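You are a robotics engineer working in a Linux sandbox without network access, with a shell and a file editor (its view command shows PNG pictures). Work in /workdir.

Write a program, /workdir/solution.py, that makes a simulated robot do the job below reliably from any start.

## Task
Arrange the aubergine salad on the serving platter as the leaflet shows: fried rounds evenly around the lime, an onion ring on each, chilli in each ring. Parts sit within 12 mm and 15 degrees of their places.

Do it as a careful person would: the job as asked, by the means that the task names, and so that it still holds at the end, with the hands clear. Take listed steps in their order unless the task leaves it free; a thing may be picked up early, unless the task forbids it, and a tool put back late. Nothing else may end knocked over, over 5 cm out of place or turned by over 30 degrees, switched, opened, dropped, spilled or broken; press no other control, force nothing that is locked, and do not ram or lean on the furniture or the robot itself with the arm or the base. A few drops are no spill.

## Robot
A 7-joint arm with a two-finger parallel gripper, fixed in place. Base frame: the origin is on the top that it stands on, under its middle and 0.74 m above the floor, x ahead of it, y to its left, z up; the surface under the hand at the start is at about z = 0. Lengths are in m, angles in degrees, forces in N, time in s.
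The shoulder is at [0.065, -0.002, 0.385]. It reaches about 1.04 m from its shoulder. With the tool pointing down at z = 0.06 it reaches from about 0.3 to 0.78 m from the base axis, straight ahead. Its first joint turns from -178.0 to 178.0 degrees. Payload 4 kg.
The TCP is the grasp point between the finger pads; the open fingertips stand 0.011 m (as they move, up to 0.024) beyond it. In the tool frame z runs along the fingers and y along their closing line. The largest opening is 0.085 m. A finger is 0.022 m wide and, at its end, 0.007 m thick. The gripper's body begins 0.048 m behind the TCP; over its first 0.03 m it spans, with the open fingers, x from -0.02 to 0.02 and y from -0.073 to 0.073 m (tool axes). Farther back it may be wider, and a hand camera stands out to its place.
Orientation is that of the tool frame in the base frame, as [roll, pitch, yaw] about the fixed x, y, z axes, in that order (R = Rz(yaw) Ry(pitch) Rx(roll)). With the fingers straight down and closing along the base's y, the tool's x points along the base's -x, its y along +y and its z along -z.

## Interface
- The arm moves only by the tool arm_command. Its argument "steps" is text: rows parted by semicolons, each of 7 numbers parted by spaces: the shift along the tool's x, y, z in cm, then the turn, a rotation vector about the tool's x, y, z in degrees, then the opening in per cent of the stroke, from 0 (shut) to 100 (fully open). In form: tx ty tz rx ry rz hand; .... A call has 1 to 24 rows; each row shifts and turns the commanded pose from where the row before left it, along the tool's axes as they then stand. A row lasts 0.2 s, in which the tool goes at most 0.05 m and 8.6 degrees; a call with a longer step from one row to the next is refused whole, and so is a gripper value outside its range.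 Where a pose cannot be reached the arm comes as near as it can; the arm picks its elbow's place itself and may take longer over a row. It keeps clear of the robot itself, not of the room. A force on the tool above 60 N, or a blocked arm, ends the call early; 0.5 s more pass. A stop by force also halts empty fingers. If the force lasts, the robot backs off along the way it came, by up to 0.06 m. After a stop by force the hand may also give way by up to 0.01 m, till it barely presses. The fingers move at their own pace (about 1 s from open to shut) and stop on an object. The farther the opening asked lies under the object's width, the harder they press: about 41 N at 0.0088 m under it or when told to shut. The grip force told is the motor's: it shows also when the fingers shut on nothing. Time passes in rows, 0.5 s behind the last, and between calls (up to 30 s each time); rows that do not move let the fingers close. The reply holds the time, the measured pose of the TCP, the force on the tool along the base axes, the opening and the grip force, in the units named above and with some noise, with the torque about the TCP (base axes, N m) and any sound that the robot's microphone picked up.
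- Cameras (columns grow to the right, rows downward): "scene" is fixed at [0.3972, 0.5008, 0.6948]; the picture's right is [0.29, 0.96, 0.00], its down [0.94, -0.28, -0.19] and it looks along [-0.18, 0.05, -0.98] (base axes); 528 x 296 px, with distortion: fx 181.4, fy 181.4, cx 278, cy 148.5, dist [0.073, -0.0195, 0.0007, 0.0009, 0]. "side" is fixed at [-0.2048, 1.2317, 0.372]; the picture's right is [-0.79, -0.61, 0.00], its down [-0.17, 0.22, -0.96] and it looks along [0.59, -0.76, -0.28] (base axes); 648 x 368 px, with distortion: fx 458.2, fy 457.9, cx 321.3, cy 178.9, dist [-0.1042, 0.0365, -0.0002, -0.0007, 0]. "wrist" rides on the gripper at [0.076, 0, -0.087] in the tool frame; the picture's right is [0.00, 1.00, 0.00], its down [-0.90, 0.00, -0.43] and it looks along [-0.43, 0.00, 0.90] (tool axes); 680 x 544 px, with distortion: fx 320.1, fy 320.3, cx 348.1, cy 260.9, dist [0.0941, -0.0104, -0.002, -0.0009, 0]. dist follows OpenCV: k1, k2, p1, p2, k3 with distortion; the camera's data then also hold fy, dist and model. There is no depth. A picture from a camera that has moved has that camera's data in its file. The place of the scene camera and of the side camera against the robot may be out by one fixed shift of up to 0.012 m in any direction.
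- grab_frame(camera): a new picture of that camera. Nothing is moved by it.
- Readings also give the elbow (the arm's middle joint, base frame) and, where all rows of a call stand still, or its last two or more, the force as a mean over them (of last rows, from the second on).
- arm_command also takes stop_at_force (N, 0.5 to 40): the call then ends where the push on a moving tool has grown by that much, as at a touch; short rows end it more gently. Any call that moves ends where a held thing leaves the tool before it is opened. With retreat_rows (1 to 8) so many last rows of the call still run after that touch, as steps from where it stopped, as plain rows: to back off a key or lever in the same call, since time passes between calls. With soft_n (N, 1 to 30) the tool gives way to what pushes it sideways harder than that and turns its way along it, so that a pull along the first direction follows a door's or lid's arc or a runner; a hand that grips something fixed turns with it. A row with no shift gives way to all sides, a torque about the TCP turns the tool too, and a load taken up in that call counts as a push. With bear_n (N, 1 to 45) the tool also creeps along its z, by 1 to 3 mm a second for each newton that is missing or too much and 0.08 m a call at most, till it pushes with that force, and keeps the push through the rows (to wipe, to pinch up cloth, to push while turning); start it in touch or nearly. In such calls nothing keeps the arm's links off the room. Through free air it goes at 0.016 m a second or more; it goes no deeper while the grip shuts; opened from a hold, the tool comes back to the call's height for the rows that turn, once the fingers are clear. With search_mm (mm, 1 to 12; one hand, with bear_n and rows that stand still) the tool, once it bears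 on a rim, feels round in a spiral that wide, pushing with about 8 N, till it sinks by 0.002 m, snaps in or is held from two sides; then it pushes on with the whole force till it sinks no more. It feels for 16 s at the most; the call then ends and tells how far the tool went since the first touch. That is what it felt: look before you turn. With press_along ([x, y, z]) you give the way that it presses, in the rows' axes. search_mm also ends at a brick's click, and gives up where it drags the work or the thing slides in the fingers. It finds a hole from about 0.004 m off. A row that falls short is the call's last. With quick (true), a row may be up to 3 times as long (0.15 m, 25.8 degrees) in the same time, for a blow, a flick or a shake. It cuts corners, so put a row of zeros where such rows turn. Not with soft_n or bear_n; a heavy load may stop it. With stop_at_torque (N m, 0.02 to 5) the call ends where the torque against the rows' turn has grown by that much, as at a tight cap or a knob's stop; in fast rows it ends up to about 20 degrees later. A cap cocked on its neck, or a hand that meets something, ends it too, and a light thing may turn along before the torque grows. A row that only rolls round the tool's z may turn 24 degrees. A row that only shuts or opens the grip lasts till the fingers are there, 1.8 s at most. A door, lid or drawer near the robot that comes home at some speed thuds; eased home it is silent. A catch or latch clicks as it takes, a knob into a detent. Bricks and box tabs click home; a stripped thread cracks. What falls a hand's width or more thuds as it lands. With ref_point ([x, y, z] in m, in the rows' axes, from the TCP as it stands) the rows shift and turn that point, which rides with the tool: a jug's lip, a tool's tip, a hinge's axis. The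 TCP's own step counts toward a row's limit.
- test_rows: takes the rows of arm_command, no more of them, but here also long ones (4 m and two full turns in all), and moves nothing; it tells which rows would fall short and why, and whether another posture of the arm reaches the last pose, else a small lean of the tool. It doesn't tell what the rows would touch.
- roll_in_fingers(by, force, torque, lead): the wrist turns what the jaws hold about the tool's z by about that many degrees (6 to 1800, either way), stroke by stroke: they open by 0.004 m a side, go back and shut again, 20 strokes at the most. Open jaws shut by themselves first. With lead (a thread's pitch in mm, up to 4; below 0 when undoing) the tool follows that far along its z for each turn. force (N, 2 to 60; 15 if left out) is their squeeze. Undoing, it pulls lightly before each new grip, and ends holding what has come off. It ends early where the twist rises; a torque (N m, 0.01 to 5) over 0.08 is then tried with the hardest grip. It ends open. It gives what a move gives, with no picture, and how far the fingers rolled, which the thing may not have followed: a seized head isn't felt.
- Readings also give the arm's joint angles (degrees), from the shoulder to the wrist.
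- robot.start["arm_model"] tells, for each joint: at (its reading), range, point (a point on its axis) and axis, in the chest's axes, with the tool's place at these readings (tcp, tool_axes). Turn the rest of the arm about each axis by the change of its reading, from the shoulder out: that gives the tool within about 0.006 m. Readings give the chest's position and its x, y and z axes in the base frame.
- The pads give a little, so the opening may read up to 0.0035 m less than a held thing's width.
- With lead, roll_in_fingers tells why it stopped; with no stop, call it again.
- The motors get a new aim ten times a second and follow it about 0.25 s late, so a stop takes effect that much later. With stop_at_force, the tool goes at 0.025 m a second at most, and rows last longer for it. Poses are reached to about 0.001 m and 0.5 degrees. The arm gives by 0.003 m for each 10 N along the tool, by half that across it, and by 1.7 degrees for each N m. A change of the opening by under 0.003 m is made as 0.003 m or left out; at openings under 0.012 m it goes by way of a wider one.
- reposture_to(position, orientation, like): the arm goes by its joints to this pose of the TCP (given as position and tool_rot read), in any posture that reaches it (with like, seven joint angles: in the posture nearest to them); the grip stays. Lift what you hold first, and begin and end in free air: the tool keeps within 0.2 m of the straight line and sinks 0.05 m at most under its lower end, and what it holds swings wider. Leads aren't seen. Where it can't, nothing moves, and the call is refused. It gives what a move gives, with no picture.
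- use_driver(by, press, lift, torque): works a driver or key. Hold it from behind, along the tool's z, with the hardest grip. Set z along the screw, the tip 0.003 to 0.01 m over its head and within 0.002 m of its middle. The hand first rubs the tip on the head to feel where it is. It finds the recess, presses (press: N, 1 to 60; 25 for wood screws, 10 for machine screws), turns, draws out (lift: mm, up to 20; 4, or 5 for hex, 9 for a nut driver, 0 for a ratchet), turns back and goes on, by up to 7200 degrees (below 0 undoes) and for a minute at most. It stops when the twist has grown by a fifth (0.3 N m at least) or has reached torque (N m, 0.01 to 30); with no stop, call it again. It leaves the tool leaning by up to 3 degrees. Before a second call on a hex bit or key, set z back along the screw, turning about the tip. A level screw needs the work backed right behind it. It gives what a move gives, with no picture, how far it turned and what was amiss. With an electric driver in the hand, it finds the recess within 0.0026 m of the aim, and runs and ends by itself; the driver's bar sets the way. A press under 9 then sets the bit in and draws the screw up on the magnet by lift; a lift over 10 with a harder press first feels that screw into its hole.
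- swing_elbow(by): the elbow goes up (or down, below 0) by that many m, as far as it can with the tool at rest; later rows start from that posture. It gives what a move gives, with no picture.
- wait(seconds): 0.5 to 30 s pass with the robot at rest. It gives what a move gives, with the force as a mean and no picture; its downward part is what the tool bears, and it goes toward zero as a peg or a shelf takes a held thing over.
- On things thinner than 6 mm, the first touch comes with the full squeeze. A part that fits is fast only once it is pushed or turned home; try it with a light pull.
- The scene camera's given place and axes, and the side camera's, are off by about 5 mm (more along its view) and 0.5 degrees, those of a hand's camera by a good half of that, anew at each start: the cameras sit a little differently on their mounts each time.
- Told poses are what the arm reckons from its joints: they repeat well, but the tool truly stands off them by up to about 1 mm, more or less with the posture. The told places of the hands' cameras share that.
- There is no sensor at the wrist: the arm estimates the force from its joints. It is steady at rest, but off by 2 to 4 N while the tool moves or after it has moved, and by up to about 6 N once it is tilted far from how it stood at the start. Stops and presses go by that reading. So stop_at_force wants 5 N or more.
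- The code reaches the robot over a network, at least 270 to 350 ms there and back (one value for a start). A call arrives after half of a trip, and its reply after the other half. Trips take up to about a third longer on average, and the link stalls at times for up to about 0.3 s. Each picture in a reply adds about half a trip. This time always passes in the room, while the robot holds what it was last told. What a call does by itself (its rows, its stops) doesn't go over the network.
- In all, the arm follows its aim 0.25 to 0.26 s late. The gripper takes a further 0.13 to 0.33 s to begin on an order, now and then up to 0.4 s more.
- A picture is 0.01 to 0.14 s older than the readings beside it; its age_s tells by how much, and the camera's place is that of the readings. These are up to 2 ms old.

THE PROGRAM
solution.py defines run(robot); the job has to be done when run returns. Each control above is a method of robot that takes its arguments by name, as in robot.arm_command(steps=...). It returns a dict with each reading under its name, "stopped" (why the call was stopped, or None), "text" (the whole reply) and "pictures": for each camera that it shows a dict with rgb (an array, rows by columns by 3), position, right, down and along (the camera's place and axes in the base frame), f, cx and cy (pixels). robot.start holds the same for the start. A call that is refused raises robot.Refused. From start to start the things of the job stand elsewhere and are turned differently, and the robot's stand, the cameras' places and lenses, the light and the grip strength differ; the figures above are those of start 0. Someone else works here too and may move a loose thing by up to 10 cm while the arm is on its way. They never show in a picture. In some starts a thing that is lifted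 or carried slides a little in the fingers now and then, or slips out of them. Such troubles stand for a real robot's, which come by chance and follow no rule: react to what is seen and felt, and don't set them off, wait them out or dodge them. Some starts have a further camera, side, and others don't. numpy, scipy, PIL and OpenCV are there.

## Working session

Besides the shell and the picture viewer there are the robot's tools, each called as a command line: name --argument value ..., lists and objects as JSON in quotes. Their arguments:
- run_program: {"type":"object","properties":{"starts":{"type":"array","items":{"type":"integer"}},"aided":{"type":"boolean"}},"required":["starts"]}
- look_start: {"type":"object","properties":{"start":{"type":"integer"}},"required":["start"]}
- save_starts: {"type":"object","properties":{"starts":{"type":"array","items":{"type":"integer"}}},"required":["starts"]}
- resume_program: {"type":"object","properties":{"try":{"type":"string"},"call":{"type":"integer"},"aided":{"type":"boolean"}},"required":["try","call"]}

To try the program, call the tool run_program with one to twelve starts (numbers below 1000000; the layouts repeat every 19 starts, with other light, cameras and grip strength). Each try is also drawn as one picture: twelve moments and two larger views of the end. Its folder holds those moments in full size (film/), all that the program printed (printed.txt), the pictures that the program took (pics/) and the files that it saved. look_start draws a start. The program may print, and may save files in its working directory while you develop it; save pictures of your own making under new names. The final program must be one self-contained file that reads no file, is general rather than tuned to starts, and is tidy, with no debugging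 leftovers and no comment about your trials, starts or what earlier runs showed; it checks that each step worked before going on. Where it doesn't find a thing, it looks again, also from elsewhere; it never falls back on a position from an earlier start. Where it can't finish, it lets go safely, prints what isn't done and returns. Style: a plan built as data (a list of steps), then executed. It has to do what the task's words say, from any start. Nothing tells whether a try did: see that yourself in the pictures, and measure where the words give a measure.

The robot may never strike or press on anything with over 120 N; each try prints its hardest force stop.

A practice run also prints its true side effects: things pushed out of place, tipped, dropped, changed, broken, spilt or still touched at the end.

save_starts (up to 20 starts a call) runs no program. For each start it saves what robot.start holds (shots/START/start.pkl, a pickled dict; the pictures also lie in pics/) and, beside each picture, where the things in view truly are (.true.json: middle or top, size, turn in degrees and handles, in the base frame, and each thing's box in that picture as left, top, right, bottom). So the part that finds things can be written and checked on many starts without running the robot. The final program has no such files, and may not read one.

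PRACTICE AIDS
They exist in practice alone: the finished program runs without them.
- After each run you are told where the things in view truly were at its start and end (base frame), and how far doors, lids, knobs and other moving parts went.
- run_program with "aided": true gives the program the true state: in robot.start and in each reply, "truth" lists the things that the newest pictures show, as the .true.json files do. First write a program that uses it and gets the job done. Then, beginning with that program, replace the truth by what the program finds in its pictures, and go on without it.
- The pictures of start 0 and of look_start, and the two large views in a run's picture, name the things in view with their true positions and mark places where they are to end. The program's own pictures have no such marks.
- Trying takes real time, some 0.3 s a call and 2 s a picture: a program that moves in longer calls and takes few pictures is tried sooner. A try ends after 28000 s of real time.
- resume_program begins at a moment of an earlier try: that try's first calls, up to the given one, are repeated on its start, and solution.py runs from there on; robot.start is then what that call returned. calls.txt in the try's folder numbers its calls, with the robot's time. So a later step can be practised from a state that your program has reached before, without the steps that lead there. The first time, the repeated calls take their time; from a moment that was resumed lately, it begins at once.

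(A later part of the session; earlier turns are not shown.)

View /workdir/out/w0.png

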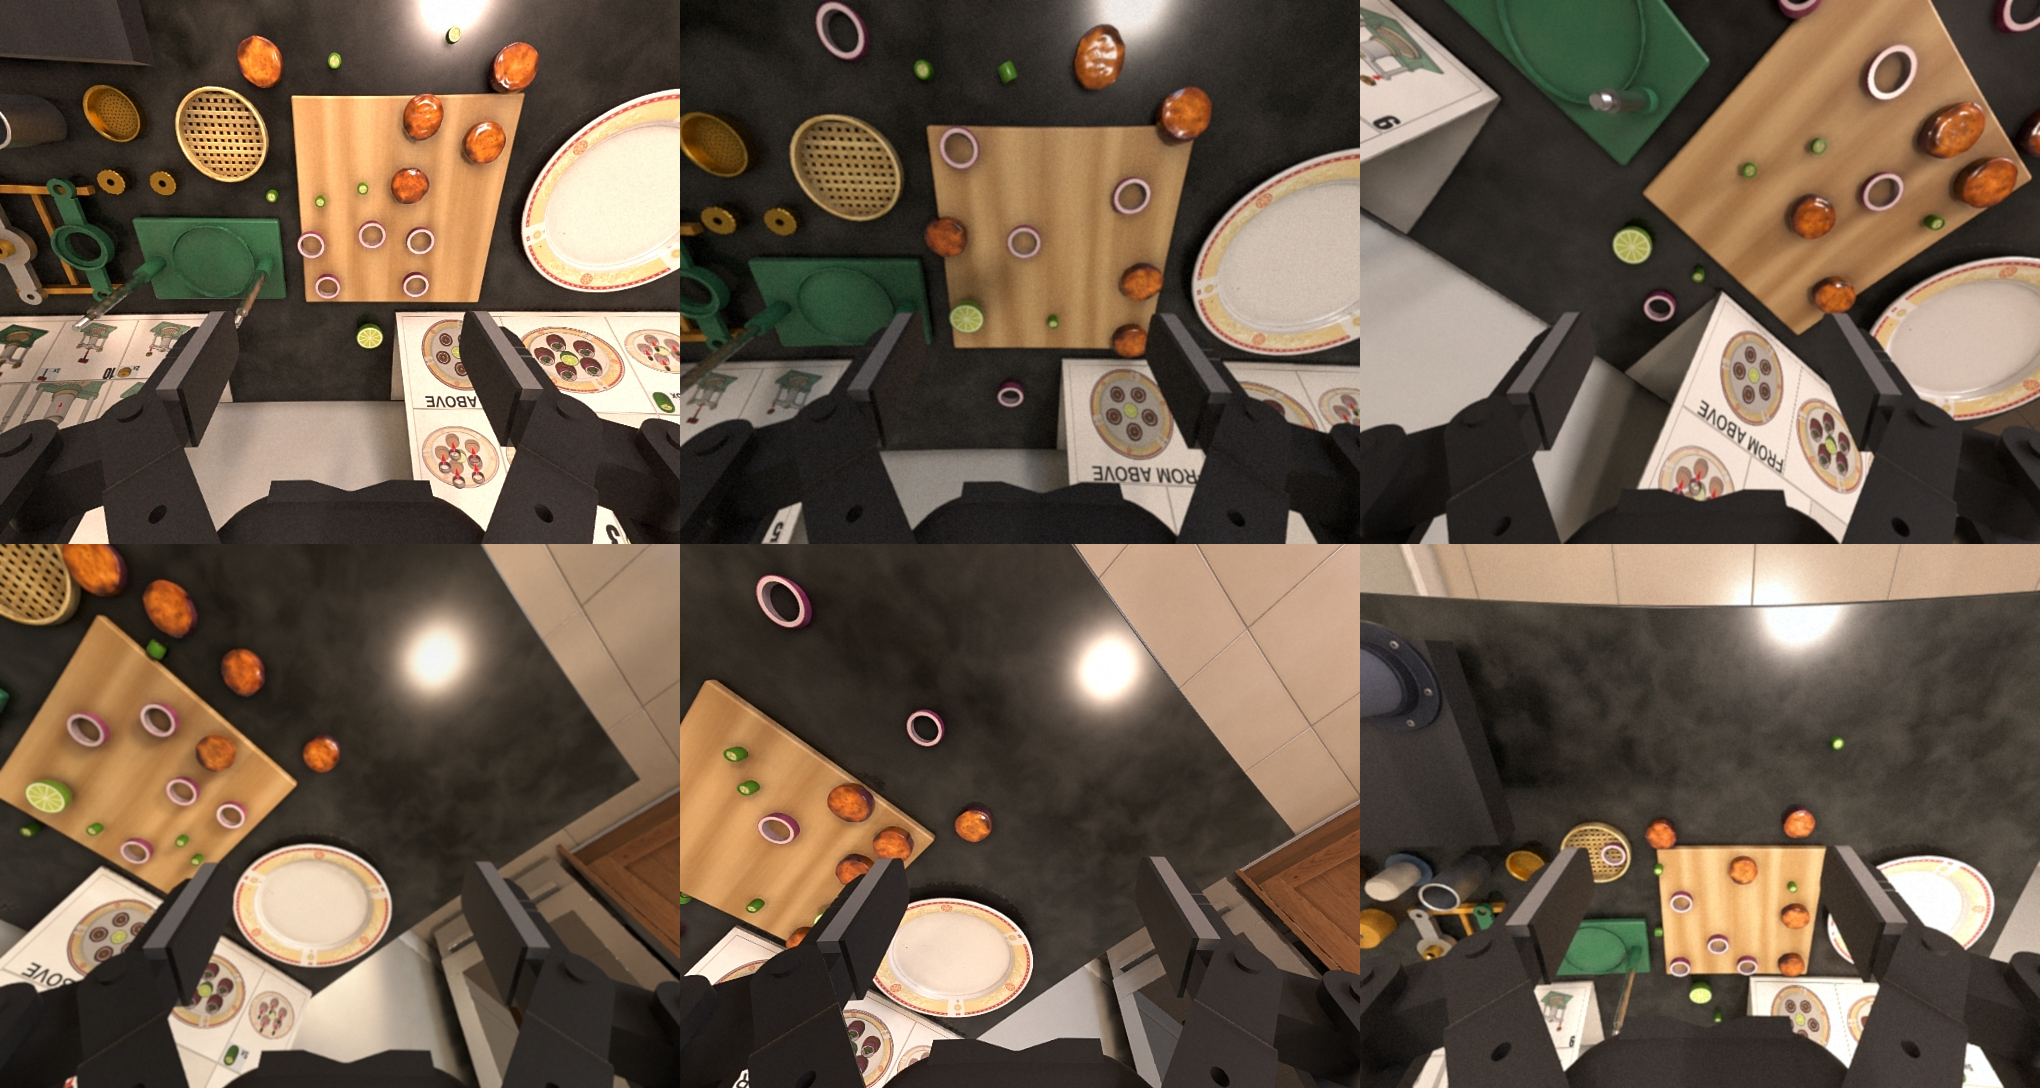

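View /workdir/out/sc.png

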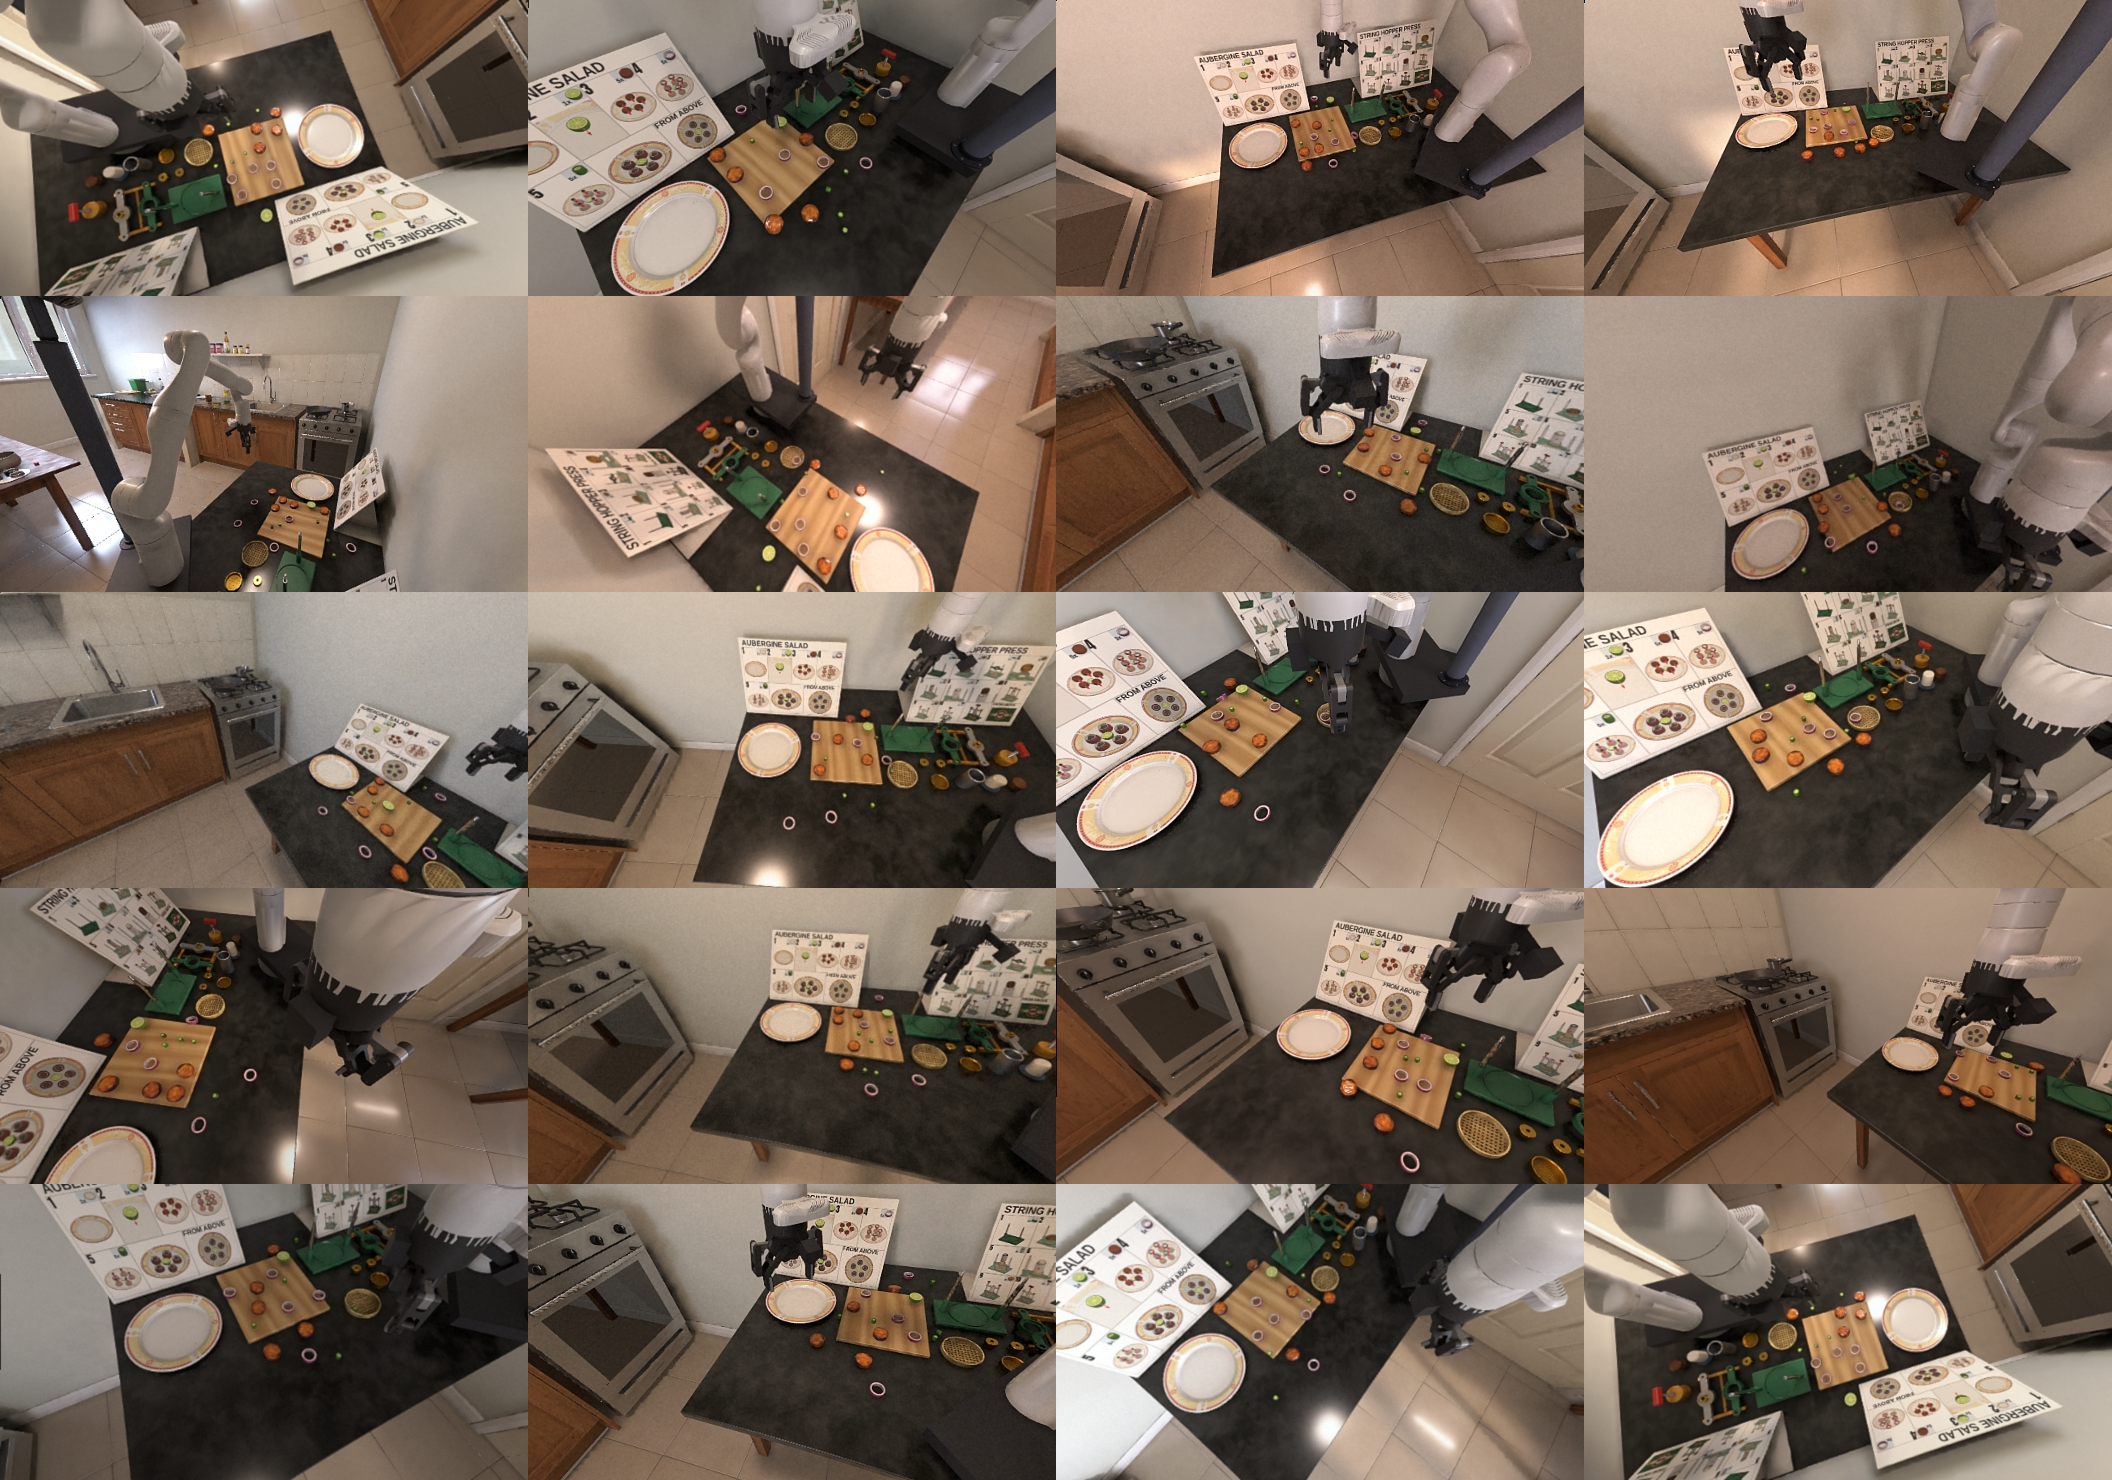

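```bash
cd /workdir; grep -E "==|serving" out/sum.txt | cut -c1-90 | paste - - | awk '{print $2,$(NF-12),$(NF-11),$(NF-10),$(NF-9),$(NF-8),$(NF-7),$(NF-3)}'; python3 - <<'E'
import re
s=None
for l in open('/workdir/out/sum.txt'):
    if l.startswith('=='): s=l.split()[1]; continue
    m=re.match(r'\s+(.{9,12}) (\[.*?\]) (\[.*?\]) (\S+) (\S+) (\[.*\])',l)
    if m and (m[5]!='0' or eval(m[6])[0] not in (0,0.012)): print(s,m[1],m[2],m[4],m[5],m[6])
E
python3 -c "
import cv2
a=cv2.imread('shots/0/pics/000_side.png')[70:290,60:320]
b=cv2.imread('shots/1/pics/000_wrist.png')[340:544,370:560]
cv2.imwrite('out/a.png',cv2.hconcat([cv2.resize(a,(1040,880),interpolation=cv2.INTER_CUBIC),cv2.resize(b,(820,880),interpolation=cv2.INTER_CUBIC)]))"
```

```text
0 111.0 serving plat [0.27, 0.749, 0.011] -85.0
1 10 serving plat [0.34, 0.8, 0.011] -90.0
2 69.5, serving plat [0.761, 0.368, 0.011] -135.0
3 13 serving plat [0.77, 0.299, 0.011] -141.0
4 13 serving plat [0.769, 0.28, 0.011] -136.0
5 7 serving plat [0.323, 0.788, 0.011] -90.0
6 125 serving plat [0.78, 0.373, 0.011] -137.0
7 10 serving plat [0.817, 0.333, 0.011] 138.0
8 86.7, serving plat [0.792, 0.344, 0.011] -132.0
9 67.3, serving plat [0.796, 0.358, 0.011] -125.0
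10 122 serving plat [0.851, 0.366, 0.011] -131.0
11 1 serving plat [0.839, 0.481, 0.011] -67.0
12 11 serving plat [0.808, 0.365, 0.011] 137.0
13 55. serving plat [0.803, 0.334, 0.011] 133.0
14 67.8, serving plat [0.795, 0.435, 0.011] -49.0
15 129 serving plat [0.733, 0.361, 0.011] -130.0
16 1 serving plat [0.794, 0.418, 0.011] 134.0
17 13 serving plat [0.665, 0.184, 0.011] -135.0
18 1 serving plat [0.804, 0.403, 0.011] -48.0
0 fried auberg [0.118, 0.574, 0.013] -178.0 16 [0.0, 0.027]
1 fried auberg [0.181, 0.627, 0.016] -63.0 24 [-0.004, 0.036]
2 green chilli [0.665, 0.03, 0.007] 8.0 180 [0.0, 0.013]
2 red onion ri [0.403, 0.115, 0.012] 174.0 23 [-0.003, 0.027]
3 fried auberg [0.329, 0.111, 0.009] 46.0 5 [-0.001, 0.02]
3 green chilli [0.397, 0.145, 0.007] 47.0 90 [-0.003, 0.016]
4 green chilli [0.639, -0.052, 0.007] -134.0 90 [-0.003, 0.016]
5 green chilli [0.367, 0.371, 0.007] -1.0 90 [-0.003, 0.016]
5 red onion ri [0.199, 0.313, 0.009] 47.0 0 [0.004, 0.014]
6 green chilli [0.534, -0.022, 0.007] -44.0 180 [0.0, 0.013]
7 lime half [0.631, -0.051, 0.015] -34.0 43 [-0.009, 0.039]
7 red onion ri [0.374, 0.069, 0.009] 79.0 0 [0.004, 0.014]
8 green chilli [0.511, 0.002, 0.007] -174.0 180 [0.0, 0.013]
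9 fried auberg [0.682, -0.002, 0.015] -110.0 20 [-0.003, 0.032]
9 green chilli [0.412, 0.067, 0.011] 98.0 0 [0.004, 0.017]
10 red onion ri [0.358, 0.183, 0.009] 48.0 0 [0.004, 0.014]
10 red onion ri [0.708, 0.036, 0.014] -138.0 33 [0.0, 0.029]
11 red onion ri [0.472, 0.117, 0.009] -50.0 0 [0.004, 0.014]
12 red onion ri [0.456, 0.063, 0.012] 27.0 23 [-0.002, 0.026]
14 fried auberg [0.554, 0.381, 0.014] -86.0 18 [-0.003, 0.031]
14 red onion ri [0.686, 0.074, 0.012] -111.0 23 [-0.002, 0.026]
16 green chilli [0.334, 0.19, 0.011] -161.0 0 [0.004, 0.017]
17 fried auberg [0.545, -0.151, 0.013] -164.0 16 [-0.002, 0.029]
17 green chilli [0.314, -0.11, 0.007] 82.0 90 [-0.003, 0.016]
18 fried auberg [0.64, 0.023, 0.014] 107.0 18 [-0.003, 0.031]
```

View /workdir/out/a.png

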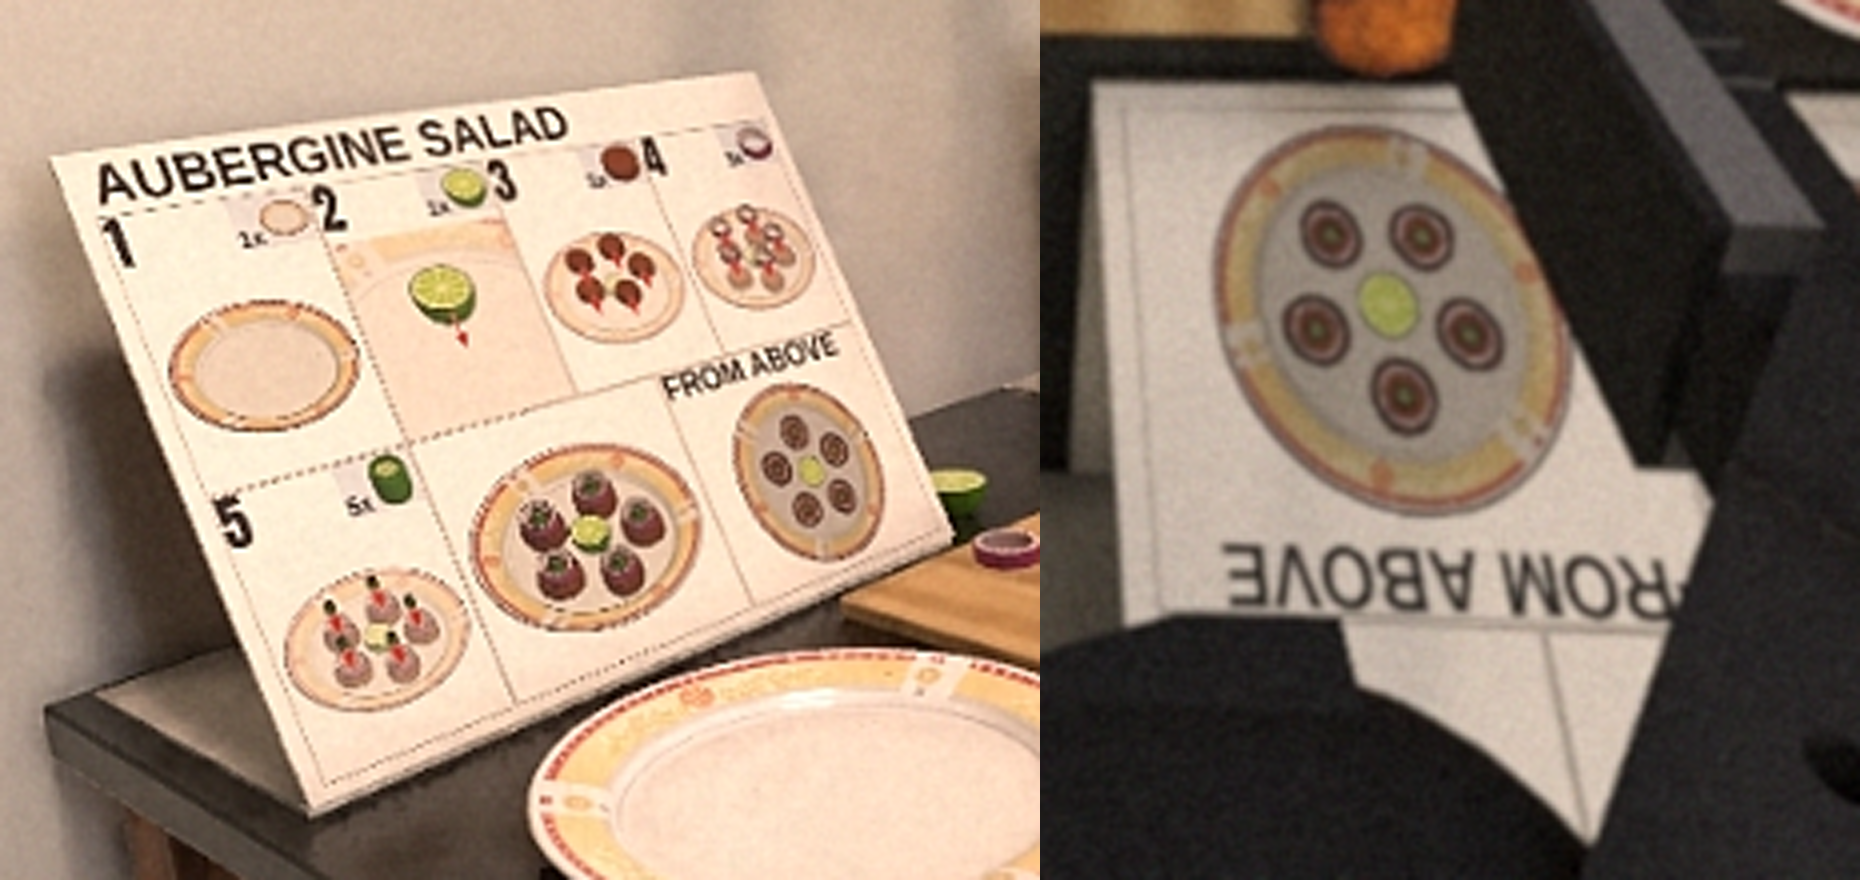

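look_start --start 10

```text
time_s: 0.0
position: [0.3665, 0.4013, 0.29]
tool_rot: [180.0, 0.0, -179.9]
contact_force: [0.0, 0.0, 0.0]
wrist_torque: [0.0, 0.0, 0.0]
grip_width: 0.0852
finger_force: 0.1
joint angles: [45.9, 32.8, -10.7, 84.3, 6.4, 63.5, 122.3]
elbow: [0.222, 0.1591, 0.739]
chest position: [-0.0001, -0.0, 0.3849]
chest axes: [[1.0, 0.0004, 0.0], [-0.0004, 1.0, 0.0], [0.0, 0.0, 1.0]]
pictures: runs/002_start10/pics/000_scene.png, runs/002_start10/pics/000_wrist.png, runs/002_start10/pics/000_side.png
```

View /workdir/runs/002_start10/pics/000_scene.png

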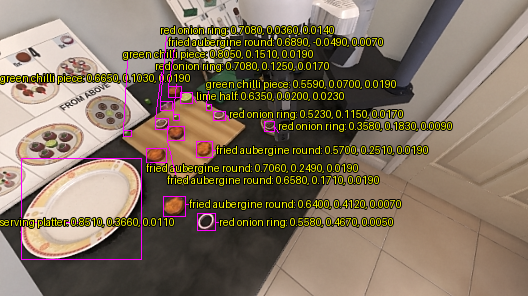

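```bash
cd /workdir; ls -R runs | head -30; python3 - <<'E'
import pickle,json,glob
for s in [0,2,7]:
  for f in sorted(glob.glob(f'shots/{s}/pics/*.true.json')):
    j=json.load(open(f)); print(f,list(j),len(j['things']))
for s in range(19):
    d=pickle.load(open(f'shots/{s}/start.pkl','rb'))
    p=d['pictures']
    print(s,p['side']['position'],p['side']['along'],p['side']['f'],p['wrist']['cx'],p['wrist']['cy'],p['wrist']['dist'],p['scene']['rgb'].shape, d['arm_model']['point'][0])
E
```

```text
runs:
002_start10

runs/002_start10:
pics

runs/002_start10/pics:
000_scene.json
000_scene.png
000_side.json
000_side.png
000_wrist.json
000_wrist.png
shots/0/pics/000_scene.true.json ['time_s', 'things'] 16
shots/0/pics/000_side.true.json ['time_s', 'things'] 16
shots/0/pics/000_wrist.true.json ['time_s', 'things'] 16
shots/2/pics/000_scene.true.json ['time_s', 'things'] 16
shots/2/pics/000_side.true.json ['time_s', 'things'] 16
shots/2/pics/000_wrist.true.json ['time_s', 'things'] 16
shots/7/pics/000_scene.true.json ['time_s', 'things'] 16
shots/7/pics/000_side.true.json ['time_s', 'things'] 16
shots/7/pics/000_wrist.true.json ['time_s', 'things'] 16
0 [-0.2048  1.2317  0.372 ] [ 0.5864 -0.7591 -0.2828] 458.2 348.1 260.9 [ 0.0941 -0.0104 -0.002  -0.0009  0.    ] (296, 528, 3) [0.06, 0.0, -0.1283]
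1 [-0.3616  1.2285  0.4646] [ 0.6154 -0.707  -0.3485] 458.2 348.1 260.9 [ 0.0941 -0.0104 -0.002  -0.0009  0.    ] (296, 528, 3) [0.06, 0.0, -0.1283]
2 [0.7796 1.1062 0.3853] [-0.2409 -0.9304 -0.2761] 458.2 348.1 260.9 [ 0.0941 -0.0104 -0.002  -0.0009  0.    ] (296, 528, 3) [0.06, 0.0, -0.1283]
3 [0.9185 0.9305 0.5056] [-0.3115 -0.8426 -0.4393] 458.2 348.1 260.9 [ 0.0941 -0.0104 -0.002  -0.0009  0.    ] (296, 528, 3) [0.06, 0.0, -0.1283]
4 [0.5702 1.1207 0.3448] [-0.0607 -0.9773 -0.203 ] 458.2 348.1 260.9 [ 0.0941 -0.0104 -0.002  -0.0009  0.    ] (296, 528, 3) [0.06, 0.0, -0.1283]
5 [-0.0896  1.2789  0.4278] [ 0.4948 -0.7885 -0.3652] 458.2 348.1 260.9 [ 0.0941 -0.0104 -0.002  -0.0009  0.    ] (296, 528, 3) [0.06, 0.0, -0.1283]
6 [0.779  1.1766 0.4299] [-0.2469 -0.9186 -0.3085] 458.2 348.1 260.9 [ 0.0941 -0.0104 -0.002  -0.0009  0.    ] (296, 528, 3) [0.06, 0.0, -0.1283]
7 [0.6787 1.1422 0.3236] [-0.1048 -0.9769 -0.1861] 458.2 348.1 260.9 [ 0.0941 -0.0104 -0.002  -0.0009  0.    ] (296, 528, 3) [0.06, 0.0, -0.1283]
8 [0.8663 1.4252 0.5936] [-0.2215 -0.9097 -0.3513] 458.2 348.1 260.9 [ 0.0941 -0.0104 -0.002  -0.0009  0.    ] (296, 528, 3) [0.06, 0.0, -0.1283]
9 [-0.2863  0.3247  0.4495] [ 0.9431  0.0219 -0.3317] 458.2 348.1 260.9 [ 0.0941 -0.0104 -0.002  -0.0009  0.    ] (296, 528, 3) [0.06, 0.0, -0.1283]
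10 [-0.2525  0.3043  0.3887] [ 0.9412  0.0724 -0.3299] 458.2 348.1 260.9 [ 0.0941 -0.0104 -0.002  -0.0009  0.    ] (296, 528, 3) [0.06, 0.0, -0.1283]
11 [-0.1839  0.278   0.314 ] [ 0.9748  0.052  -0.2168] 458.2 348.1 260.9 [ 0.0941 -0.0104 -0.002  -0.0009  0.    ] (296, 528, 3) [0.06, 0.0, -0.1283]
12 [0.9957 1.0981 0.3582] [-0.4532 -0.8594 -0.2368] 458.2 348.1 260.9 [ 0.0941 -0.0104 -0.002  -0.0009  0.    ] (296, 528, 3) [0.06, 0.0, -0.1283]
13 [0.8091 1.1496 0.3809] [-0.259  -0.9333 -0.2489] 458.2 348.1 260.9 [ 0.0941 -0.0104 -0.002  -0.0009  0.    ] (296, 528, 3) [0.06, 0.0, -0.1283]
14 [-0.2595  0.418   0.489 ] [ 0.9145 -0.097  -0.3927] 458.2 348.1 260.9 [ 0.0941 -0.0104 -0.002  -0.0009  0.    ] (296, 528, 3) [0.06, 0.0, -0.1283]
15 [0.6624 1.0547 0.4767] [-0.1212 -0.9046 -0.4087] 458.2 348.1 260.9 [ 0.0941 -0.0104 -0.002  -0.0009  0.    ] (296, 528, 3) [0.06, 0.0, -0.1283]
16 [0.6592 1.1637 0.3983] [-0.0178 -0.9564 -0.2914] 458.2 348.1 260.9 [ 0.0941 -0.0104 -0.002  -0.0009  0.    ] (296, 528, 3) [0.06, 0.0, -0.1283]
17 [0.5632 1.0376 0.4284] [-0.1526 -0.9435 -0.2941] 458.2 348.1 260.9 [ 0.0941 -0.0104 -0.002  -0.0009  0.    ] (296, 528, 3) [0.06, 0.0, -0.1283]
18 [0.7136 1.1627 0.4482] [-0.1382 -0.9255 -0.3526] 458.2 348.1 260.9 [ 0.0941 -0.0104 -0.002  -0.0009  0.    ] (296, 528, 3) [0.06, 0.0, -0.1283]
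```

save_starts --starts '[19,20,21,22,23,24,25,26,27,28,29,30,31,32,33,34,35,36,37]'

```text
shots/19: start.pkl, pics/000_scene.true.json, pics/000_wrist.true.json, pics/000_side.true.json
shots/20: start.pkl, pics/000_scene.true.json, pics/000_wrist.true.json, pics/000_side.true.json
shots/21: start.pkl, pics/000_scene.true.json, pics/000_wrist.true.json, pics/000_side.true.json
shots/22: start.pkl, pics/000_scene.true.json, pics/000_wrist.true.json, pics/000_side.true.json
shots/23: start.pkl, pics/000_scene.true.json, pics/000_wrist.true.json, pics/000_side.true.json
shots/24: start.pkl, pics/000_scene.true.json, pics/000_wrist.true.json, pics/000_side.true.json
shots/25: start.pkl, pics/000_scene.true.json, pics/000_wrist.true.json, pics/000_side.true.json
shots/26: start.pkl, pics/000_scene.true.json, pics/000_wrist.true.json, pics/000_side.true.json
shots/27: start.pkl, pics/000_scene.true.json, pics/000_wrist.true.json, pics/000_side.true.json
shots/28: start.pkl, pics/000_scene.true.json, pics/000_wrist.true.json, pics/000_side.true.json
shots/29: start.pkl, pics/000_scene.true.json, pics/000_wrist.true.json, pics/000_side.true.json
shots/30: start.pkl, pics/000_scene.true.json, pics/000_wrist.true.json, pics/000_side.true.json
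shots/31: start.pkl, pics/000_scene.true.json, pics/000_wrist.true.json, pics/000_side.true.json
shots/32: start.pkl, pics/000_scene.true.json, pics/000_wrist.true.json, pics/000_side.true.json
shots/33: start.pkl, pics/000_scene.true.json, pics/000_wrist.true.json, pics/000_side.true.json
shots/34: start.pkl, pics/000_scene.true.json, pics/000_wrist.true.json, pics/000_side.true.json
shots/35: start.pkl, pics/000_scene.true.json, pics/000_wrist.true.json, pics/000_side.true.json
shots/36: start.pkl, pics/000_scene.true.json, pics/000_wrist.true.json, pics/000_side.true.json
shots/37: start.pkl, pics/000_scene.true.json, pics/000_wrist.true.json, pics/000_side.true.json
```

```bash
cd /workdir; python3 - <<'E'
import pickle,json,glob
for s in [0,19,1,20,2,21,11,30,17,36]:
    d=pickle.load(open(f'shots/{s}/start.pkl','rb'))
    t=[t for f in glob.glob(f'shots/{s}/pics/*.true.json') for t in json.load(open(f))['things'] if t['name'] in('serving platter','lime half')][:2]
    print(s,d['position'],list(d['pictures']),[(a['centre'],a['yaw']) for a in t],d['pictures']['wrist']['f'],d['pictures']['scene']['position'])
for s in range(38):
    d=pickle.load(open(f'shots/{s}/start.pkl','rb'))
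    print(s,len(d['pictures']),end='; ')
E
cat > dev/ortho0.py <<'E'
import pickle,json,glob,numpy as np,cv2
def proj(p,P):
    R=np.array([p['right'],p['down'],p['along']]);q=(P-p['position'])@R.T
    z=np.maximum(q[...,2],1e-3);x=q[...,0]/z;y=q[...,1]/z;r=x*x+y*y;k=p['dist']
    bad=r>3.5
    g=1+k[0]*r+k[1]*r*r
    u=p['f']*(x*g+2*k[2]*x*y+k[3]*(r+2*x*x))+p['cx'];v=p['fy']*(y*g+k[2]*(r+2*y*y)+2*k[3]*x*y)+p['cy']
    u[bad]=-1
    return u.astype('f4'),v.astype('f4')
ims=[]
for s in range(19):
    d=pickle.load(open(f'shots/{s}/start.pkl','rb'))
    X,Y=np.meshgrid(np.arange(1.1,-0.15,-.0033),np.arange(1.0,-0.45,-.0036),indexing='ij')
    P=np.stack([X,Y,0*X+.005],-1)
    p=d['pictures']['scene'];im=cv2.remap(p['rgb'][...,::-1].copy(),*proj(p,P),cv2.INTER_LINEAR)
    cv2.putText(im,str(s),(5,25),0,1,(0,255,255),2);cv2.circle(im,(int(1/.0036),int(1.04/.0033)),int(.73/.00345),(255,255,0))
    ims.append(im)
ims.append(ims[0]*0)
cv2.imwrite('out/a.png',np.vstack([np.hstack(ims[i:i+5]) for i in range(0,20,5)]))
E
python3 dev/ortho0.py
```

```text
0 [0.224, 0.395, 0.3437] ['scene', 'wrist', 'side'] [([0.27, 0.749, 0.011], -85.0), ([0.481, 0.43, 0.011], -180.0)] 320.1 [0.3972 0.5008 0.6948]
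19 [0.3504, 0.3629, 0.3445] ['scene', 'wrist', 'side'] [([0.27, 0.749, 0.011], -85.0), ([0.481, 0.43, 0.011], -180.0)] 320.1 [0.0591 0.6515 0.6976]
1 [0.2463, 0.4844, 0.2704] ['scene', 'wrist', 'side'] [([0.34, 0.8, 0.011], -90.0), ([0.406, 0.405, 0.023], 98.0)] 320.1 [0.0557 0.6442 0.5369]
20 [0.2966, 0.3513, 0.3394] ['scene', 'wrist', 'side'] [([0.34, 0.8, 0.011], -90.0), ([0.406, 0.405, 0.023], 98.0)] 320.1 [0.224  0.6416 0.5376]
2 [0.5567, 0.0418, 0.2609] ['scene', 'wrist', 'side'] [([0.761, 0.368, 0.011], -135.0), ([0.622, -0.042, 0.011], -64.0)] 320.1 [0.2242 0.6423 0.6973]
21 [0.2987, 0.3308, 0.3325] ['scene', 'wrist', 'side'] [([0.761, 0.367, 0.011], -135.0), ([0.622, -0.042, 0.011], -64.0)] 320.1 [0.4048 0.6399 0.5392]
11 [0.2525, 0.4711, 0.2566] ['scene', 'wrist', 'side'] [([0.839, 0.481, 0.011], -67.0), ([0.634, 0.053, 0.023], 47.0)] 320.1 [0.4011 0.6402 0.5381]
30 [0.5436, -0.0065, 0.296] ['scene', 'wrist', 'side'] [([0.839, 0.481, 0.011], -67.0), ([0.634, 0.053, 0.023], 47.0)] 320.1 [0.0622 0.5019 0.7007]
17 [0.4609, 0.3142, 0.2592] ['scene', 'wrist', 'side'] [([0.665, 0.184, 0.011], -135.0), ([0.458, -0.157, 0.023], -45.0)] 320.1 [0.0594 0.4948 0.5389]
36 [0.4195, -0.306, 0.2512] ['scene', 'wrist', 'side'] [([0.665, 0.184, 0.011], -135.0), ([0.458, -0.157, 0.023], -45.0)] 320.1 [0.0611 0.4965 0.6997]
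0 3; 1 3; 2 3; 3 3; 4 3; 5 3; 6 3; 7 3; 8 3; 9 3; 10 3; 11 3; 12 3; 13 3; 14 3; 15 3; 16 3; 17 3; 18 3; 19 3; 20 3; 21 3; 22 3; 23 3; 24 3; 25 3; 26 3; 27 3; 28 3; 29 3; 30 3; 31 3; 32 3; 33 3; 34 3; 35 3; 36 3; 37 3; 
```

View /workdir/out/a.png

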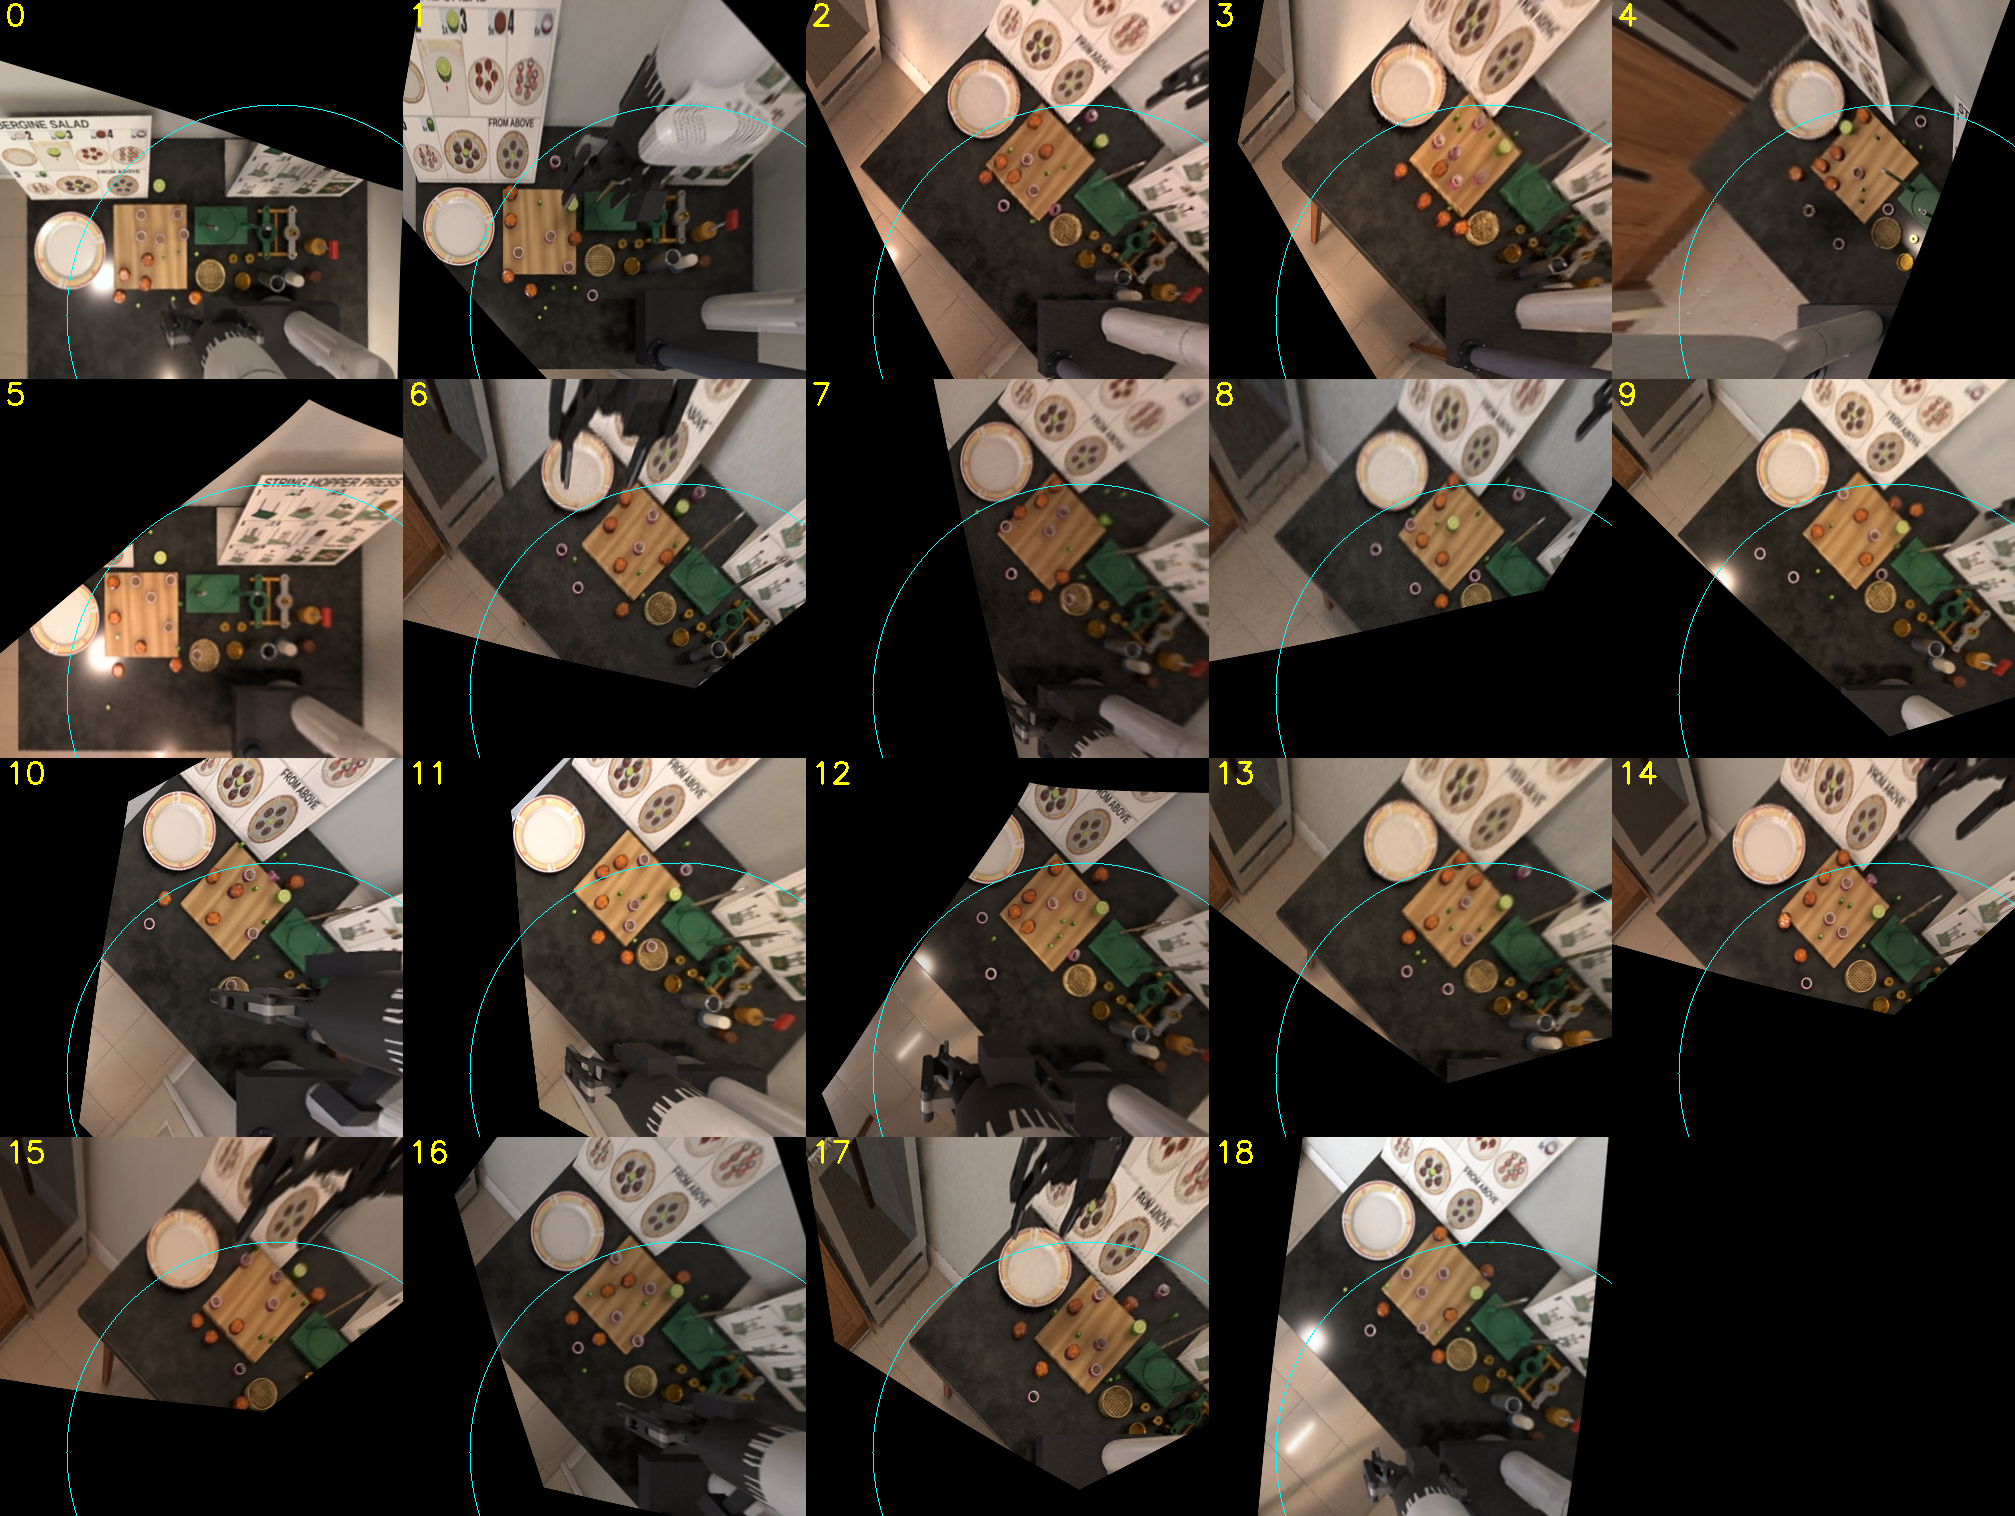

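```bash
cd /workdir; cat > dev/base0.py <<'E'
import numpy as np, cv2, time, pickle
from scipy.spatial.transform import Rotation as Rot
def unit(v): return np.asarray(v,float)/np.linalg.norm(v)
def tool_frame(heading, lean):
    h,l=np.radians([heading,lean])
    f=np.array([np.cos(h),np.sin(h),0]);up=np.array([0,0,1.])
    x=f*np.cos(l)+up*np.sin(l); z=f*np.sin(l)-up*np.cos(l)
    return np.column_stack([x,np.cross(z,x),z])
def pose(r): return np.array(r['position'],float),Rot.from_euler('xyz',r['tool_rot'],degrees=True).as_matrix()
def rows(p,R,p1,R1,hand,step=.045,turn=8):
    rv=Rot.from_matrix(R.T@R1).as_rotvec()
    n=max(1,int(np.ceil(max(np.linalg.norm(p1-p)/step,np.degrees(np.linalg.norm(rv))/turn))))
    out=[]
    for i in range(n):
        Ri=R@Rot.from_rotvec(rv*i/n).as_matrix()
        out.append([*(Ri.T@(p1-p)/n*100),*np.degrees(rv/n),hand])
    return out
def txt(rs): return '; '.join(' '.join(f'{v:.4f}' for v in r) for r in rs)
class A:
    def __init__(s,robot): s.robot=robot;s.r=robot.start;s.pics=[]
    def go(s,p1,R1,hand=100,step=.045,**kw):
        rs=rows(*pose(s.r),np.array(p1,float),R1,hand,step)
        for i in range(0,len(rs),24):
            t=time.time();s.r=s.robot.arm_command(steps=txt(rs[i:i+24]),**kw)
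            p,R=pose(s.r)
            print('go',len(rs),np.round(p1,4),'err',np.round((p-p1)*1000,1),np.round(Rot.from_matrix(R1.T@R).as_rotvec(degrees=True),1),s.r['stopped'],list(s.r.get('pictures',{})),s.r['joint angles'],s.r['contact_force'],s.r['grip_width'],s.r['finger_force'],'t',s.r['time_s'],round(time.time()-t,2))
    def jump(s,p1,R1,like=None):
        t=time.time()
        kw={} if like is None else dict(like=like)
        s.r=s.robot.reposture_to(position=[float(v) for v in p1],orientation=[float(v) for v in Rot.from_matrix(R1).as_euler('xyz',degrees=True)],**kw)
        print('jump',s.r['text'],time.time()-t)
    def snap(s,cam='wrist'):
        t=time.time();r=s.robot.grab_frame(camera=cam)
        s.pics.append(r);print('snap',len(s.pics)-1,cam,round(time.time()-t,2));return r
    def save(s): pickle.dump(s.pics,open('snaps.pkl','wb'))
E
cat dev/base0.py > solution.py; cat >> solution.py <<'E'
def run(robot):
    a=A(robot)
    a.jump([.25,.40,.36],tool_frame(60,10),like=[60,20,0,90,0,65,0])
    r=a.snap();print(r['text'],list(r));a.snap('side');a.snap('scene')
    print(robot.test_rows(steps=txt(rows(*pose(a.r),np.array([.3,.95,.1]),tool_frame(60,0),100))))
    print(robot.test_rows(steps=txt(rows(*pose(a.r),np.array([.3,.5,.1]),tool_frame(60,0),100))))
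    for p,h,l in [([.25,.45,.30],60,25),([.25,.65,.30],60,25),([.25,.68,.15],70,25),([.33,.62,.20],20,60),([.36,.56,.16],10,70),([.33,.68,.16],30,70),([.25,.45,.30],30,25),([.35,.30,.30],30,25),([.35,.15,.30],20,25),([.25,.40,.15],45,25)]:
        a.go(p,tool_frame(h,l));a.snap()
    print(a.r['text'])
    a.snap('side');a.snap('scene')
    a.save()
E
```

```text
(no output)
```

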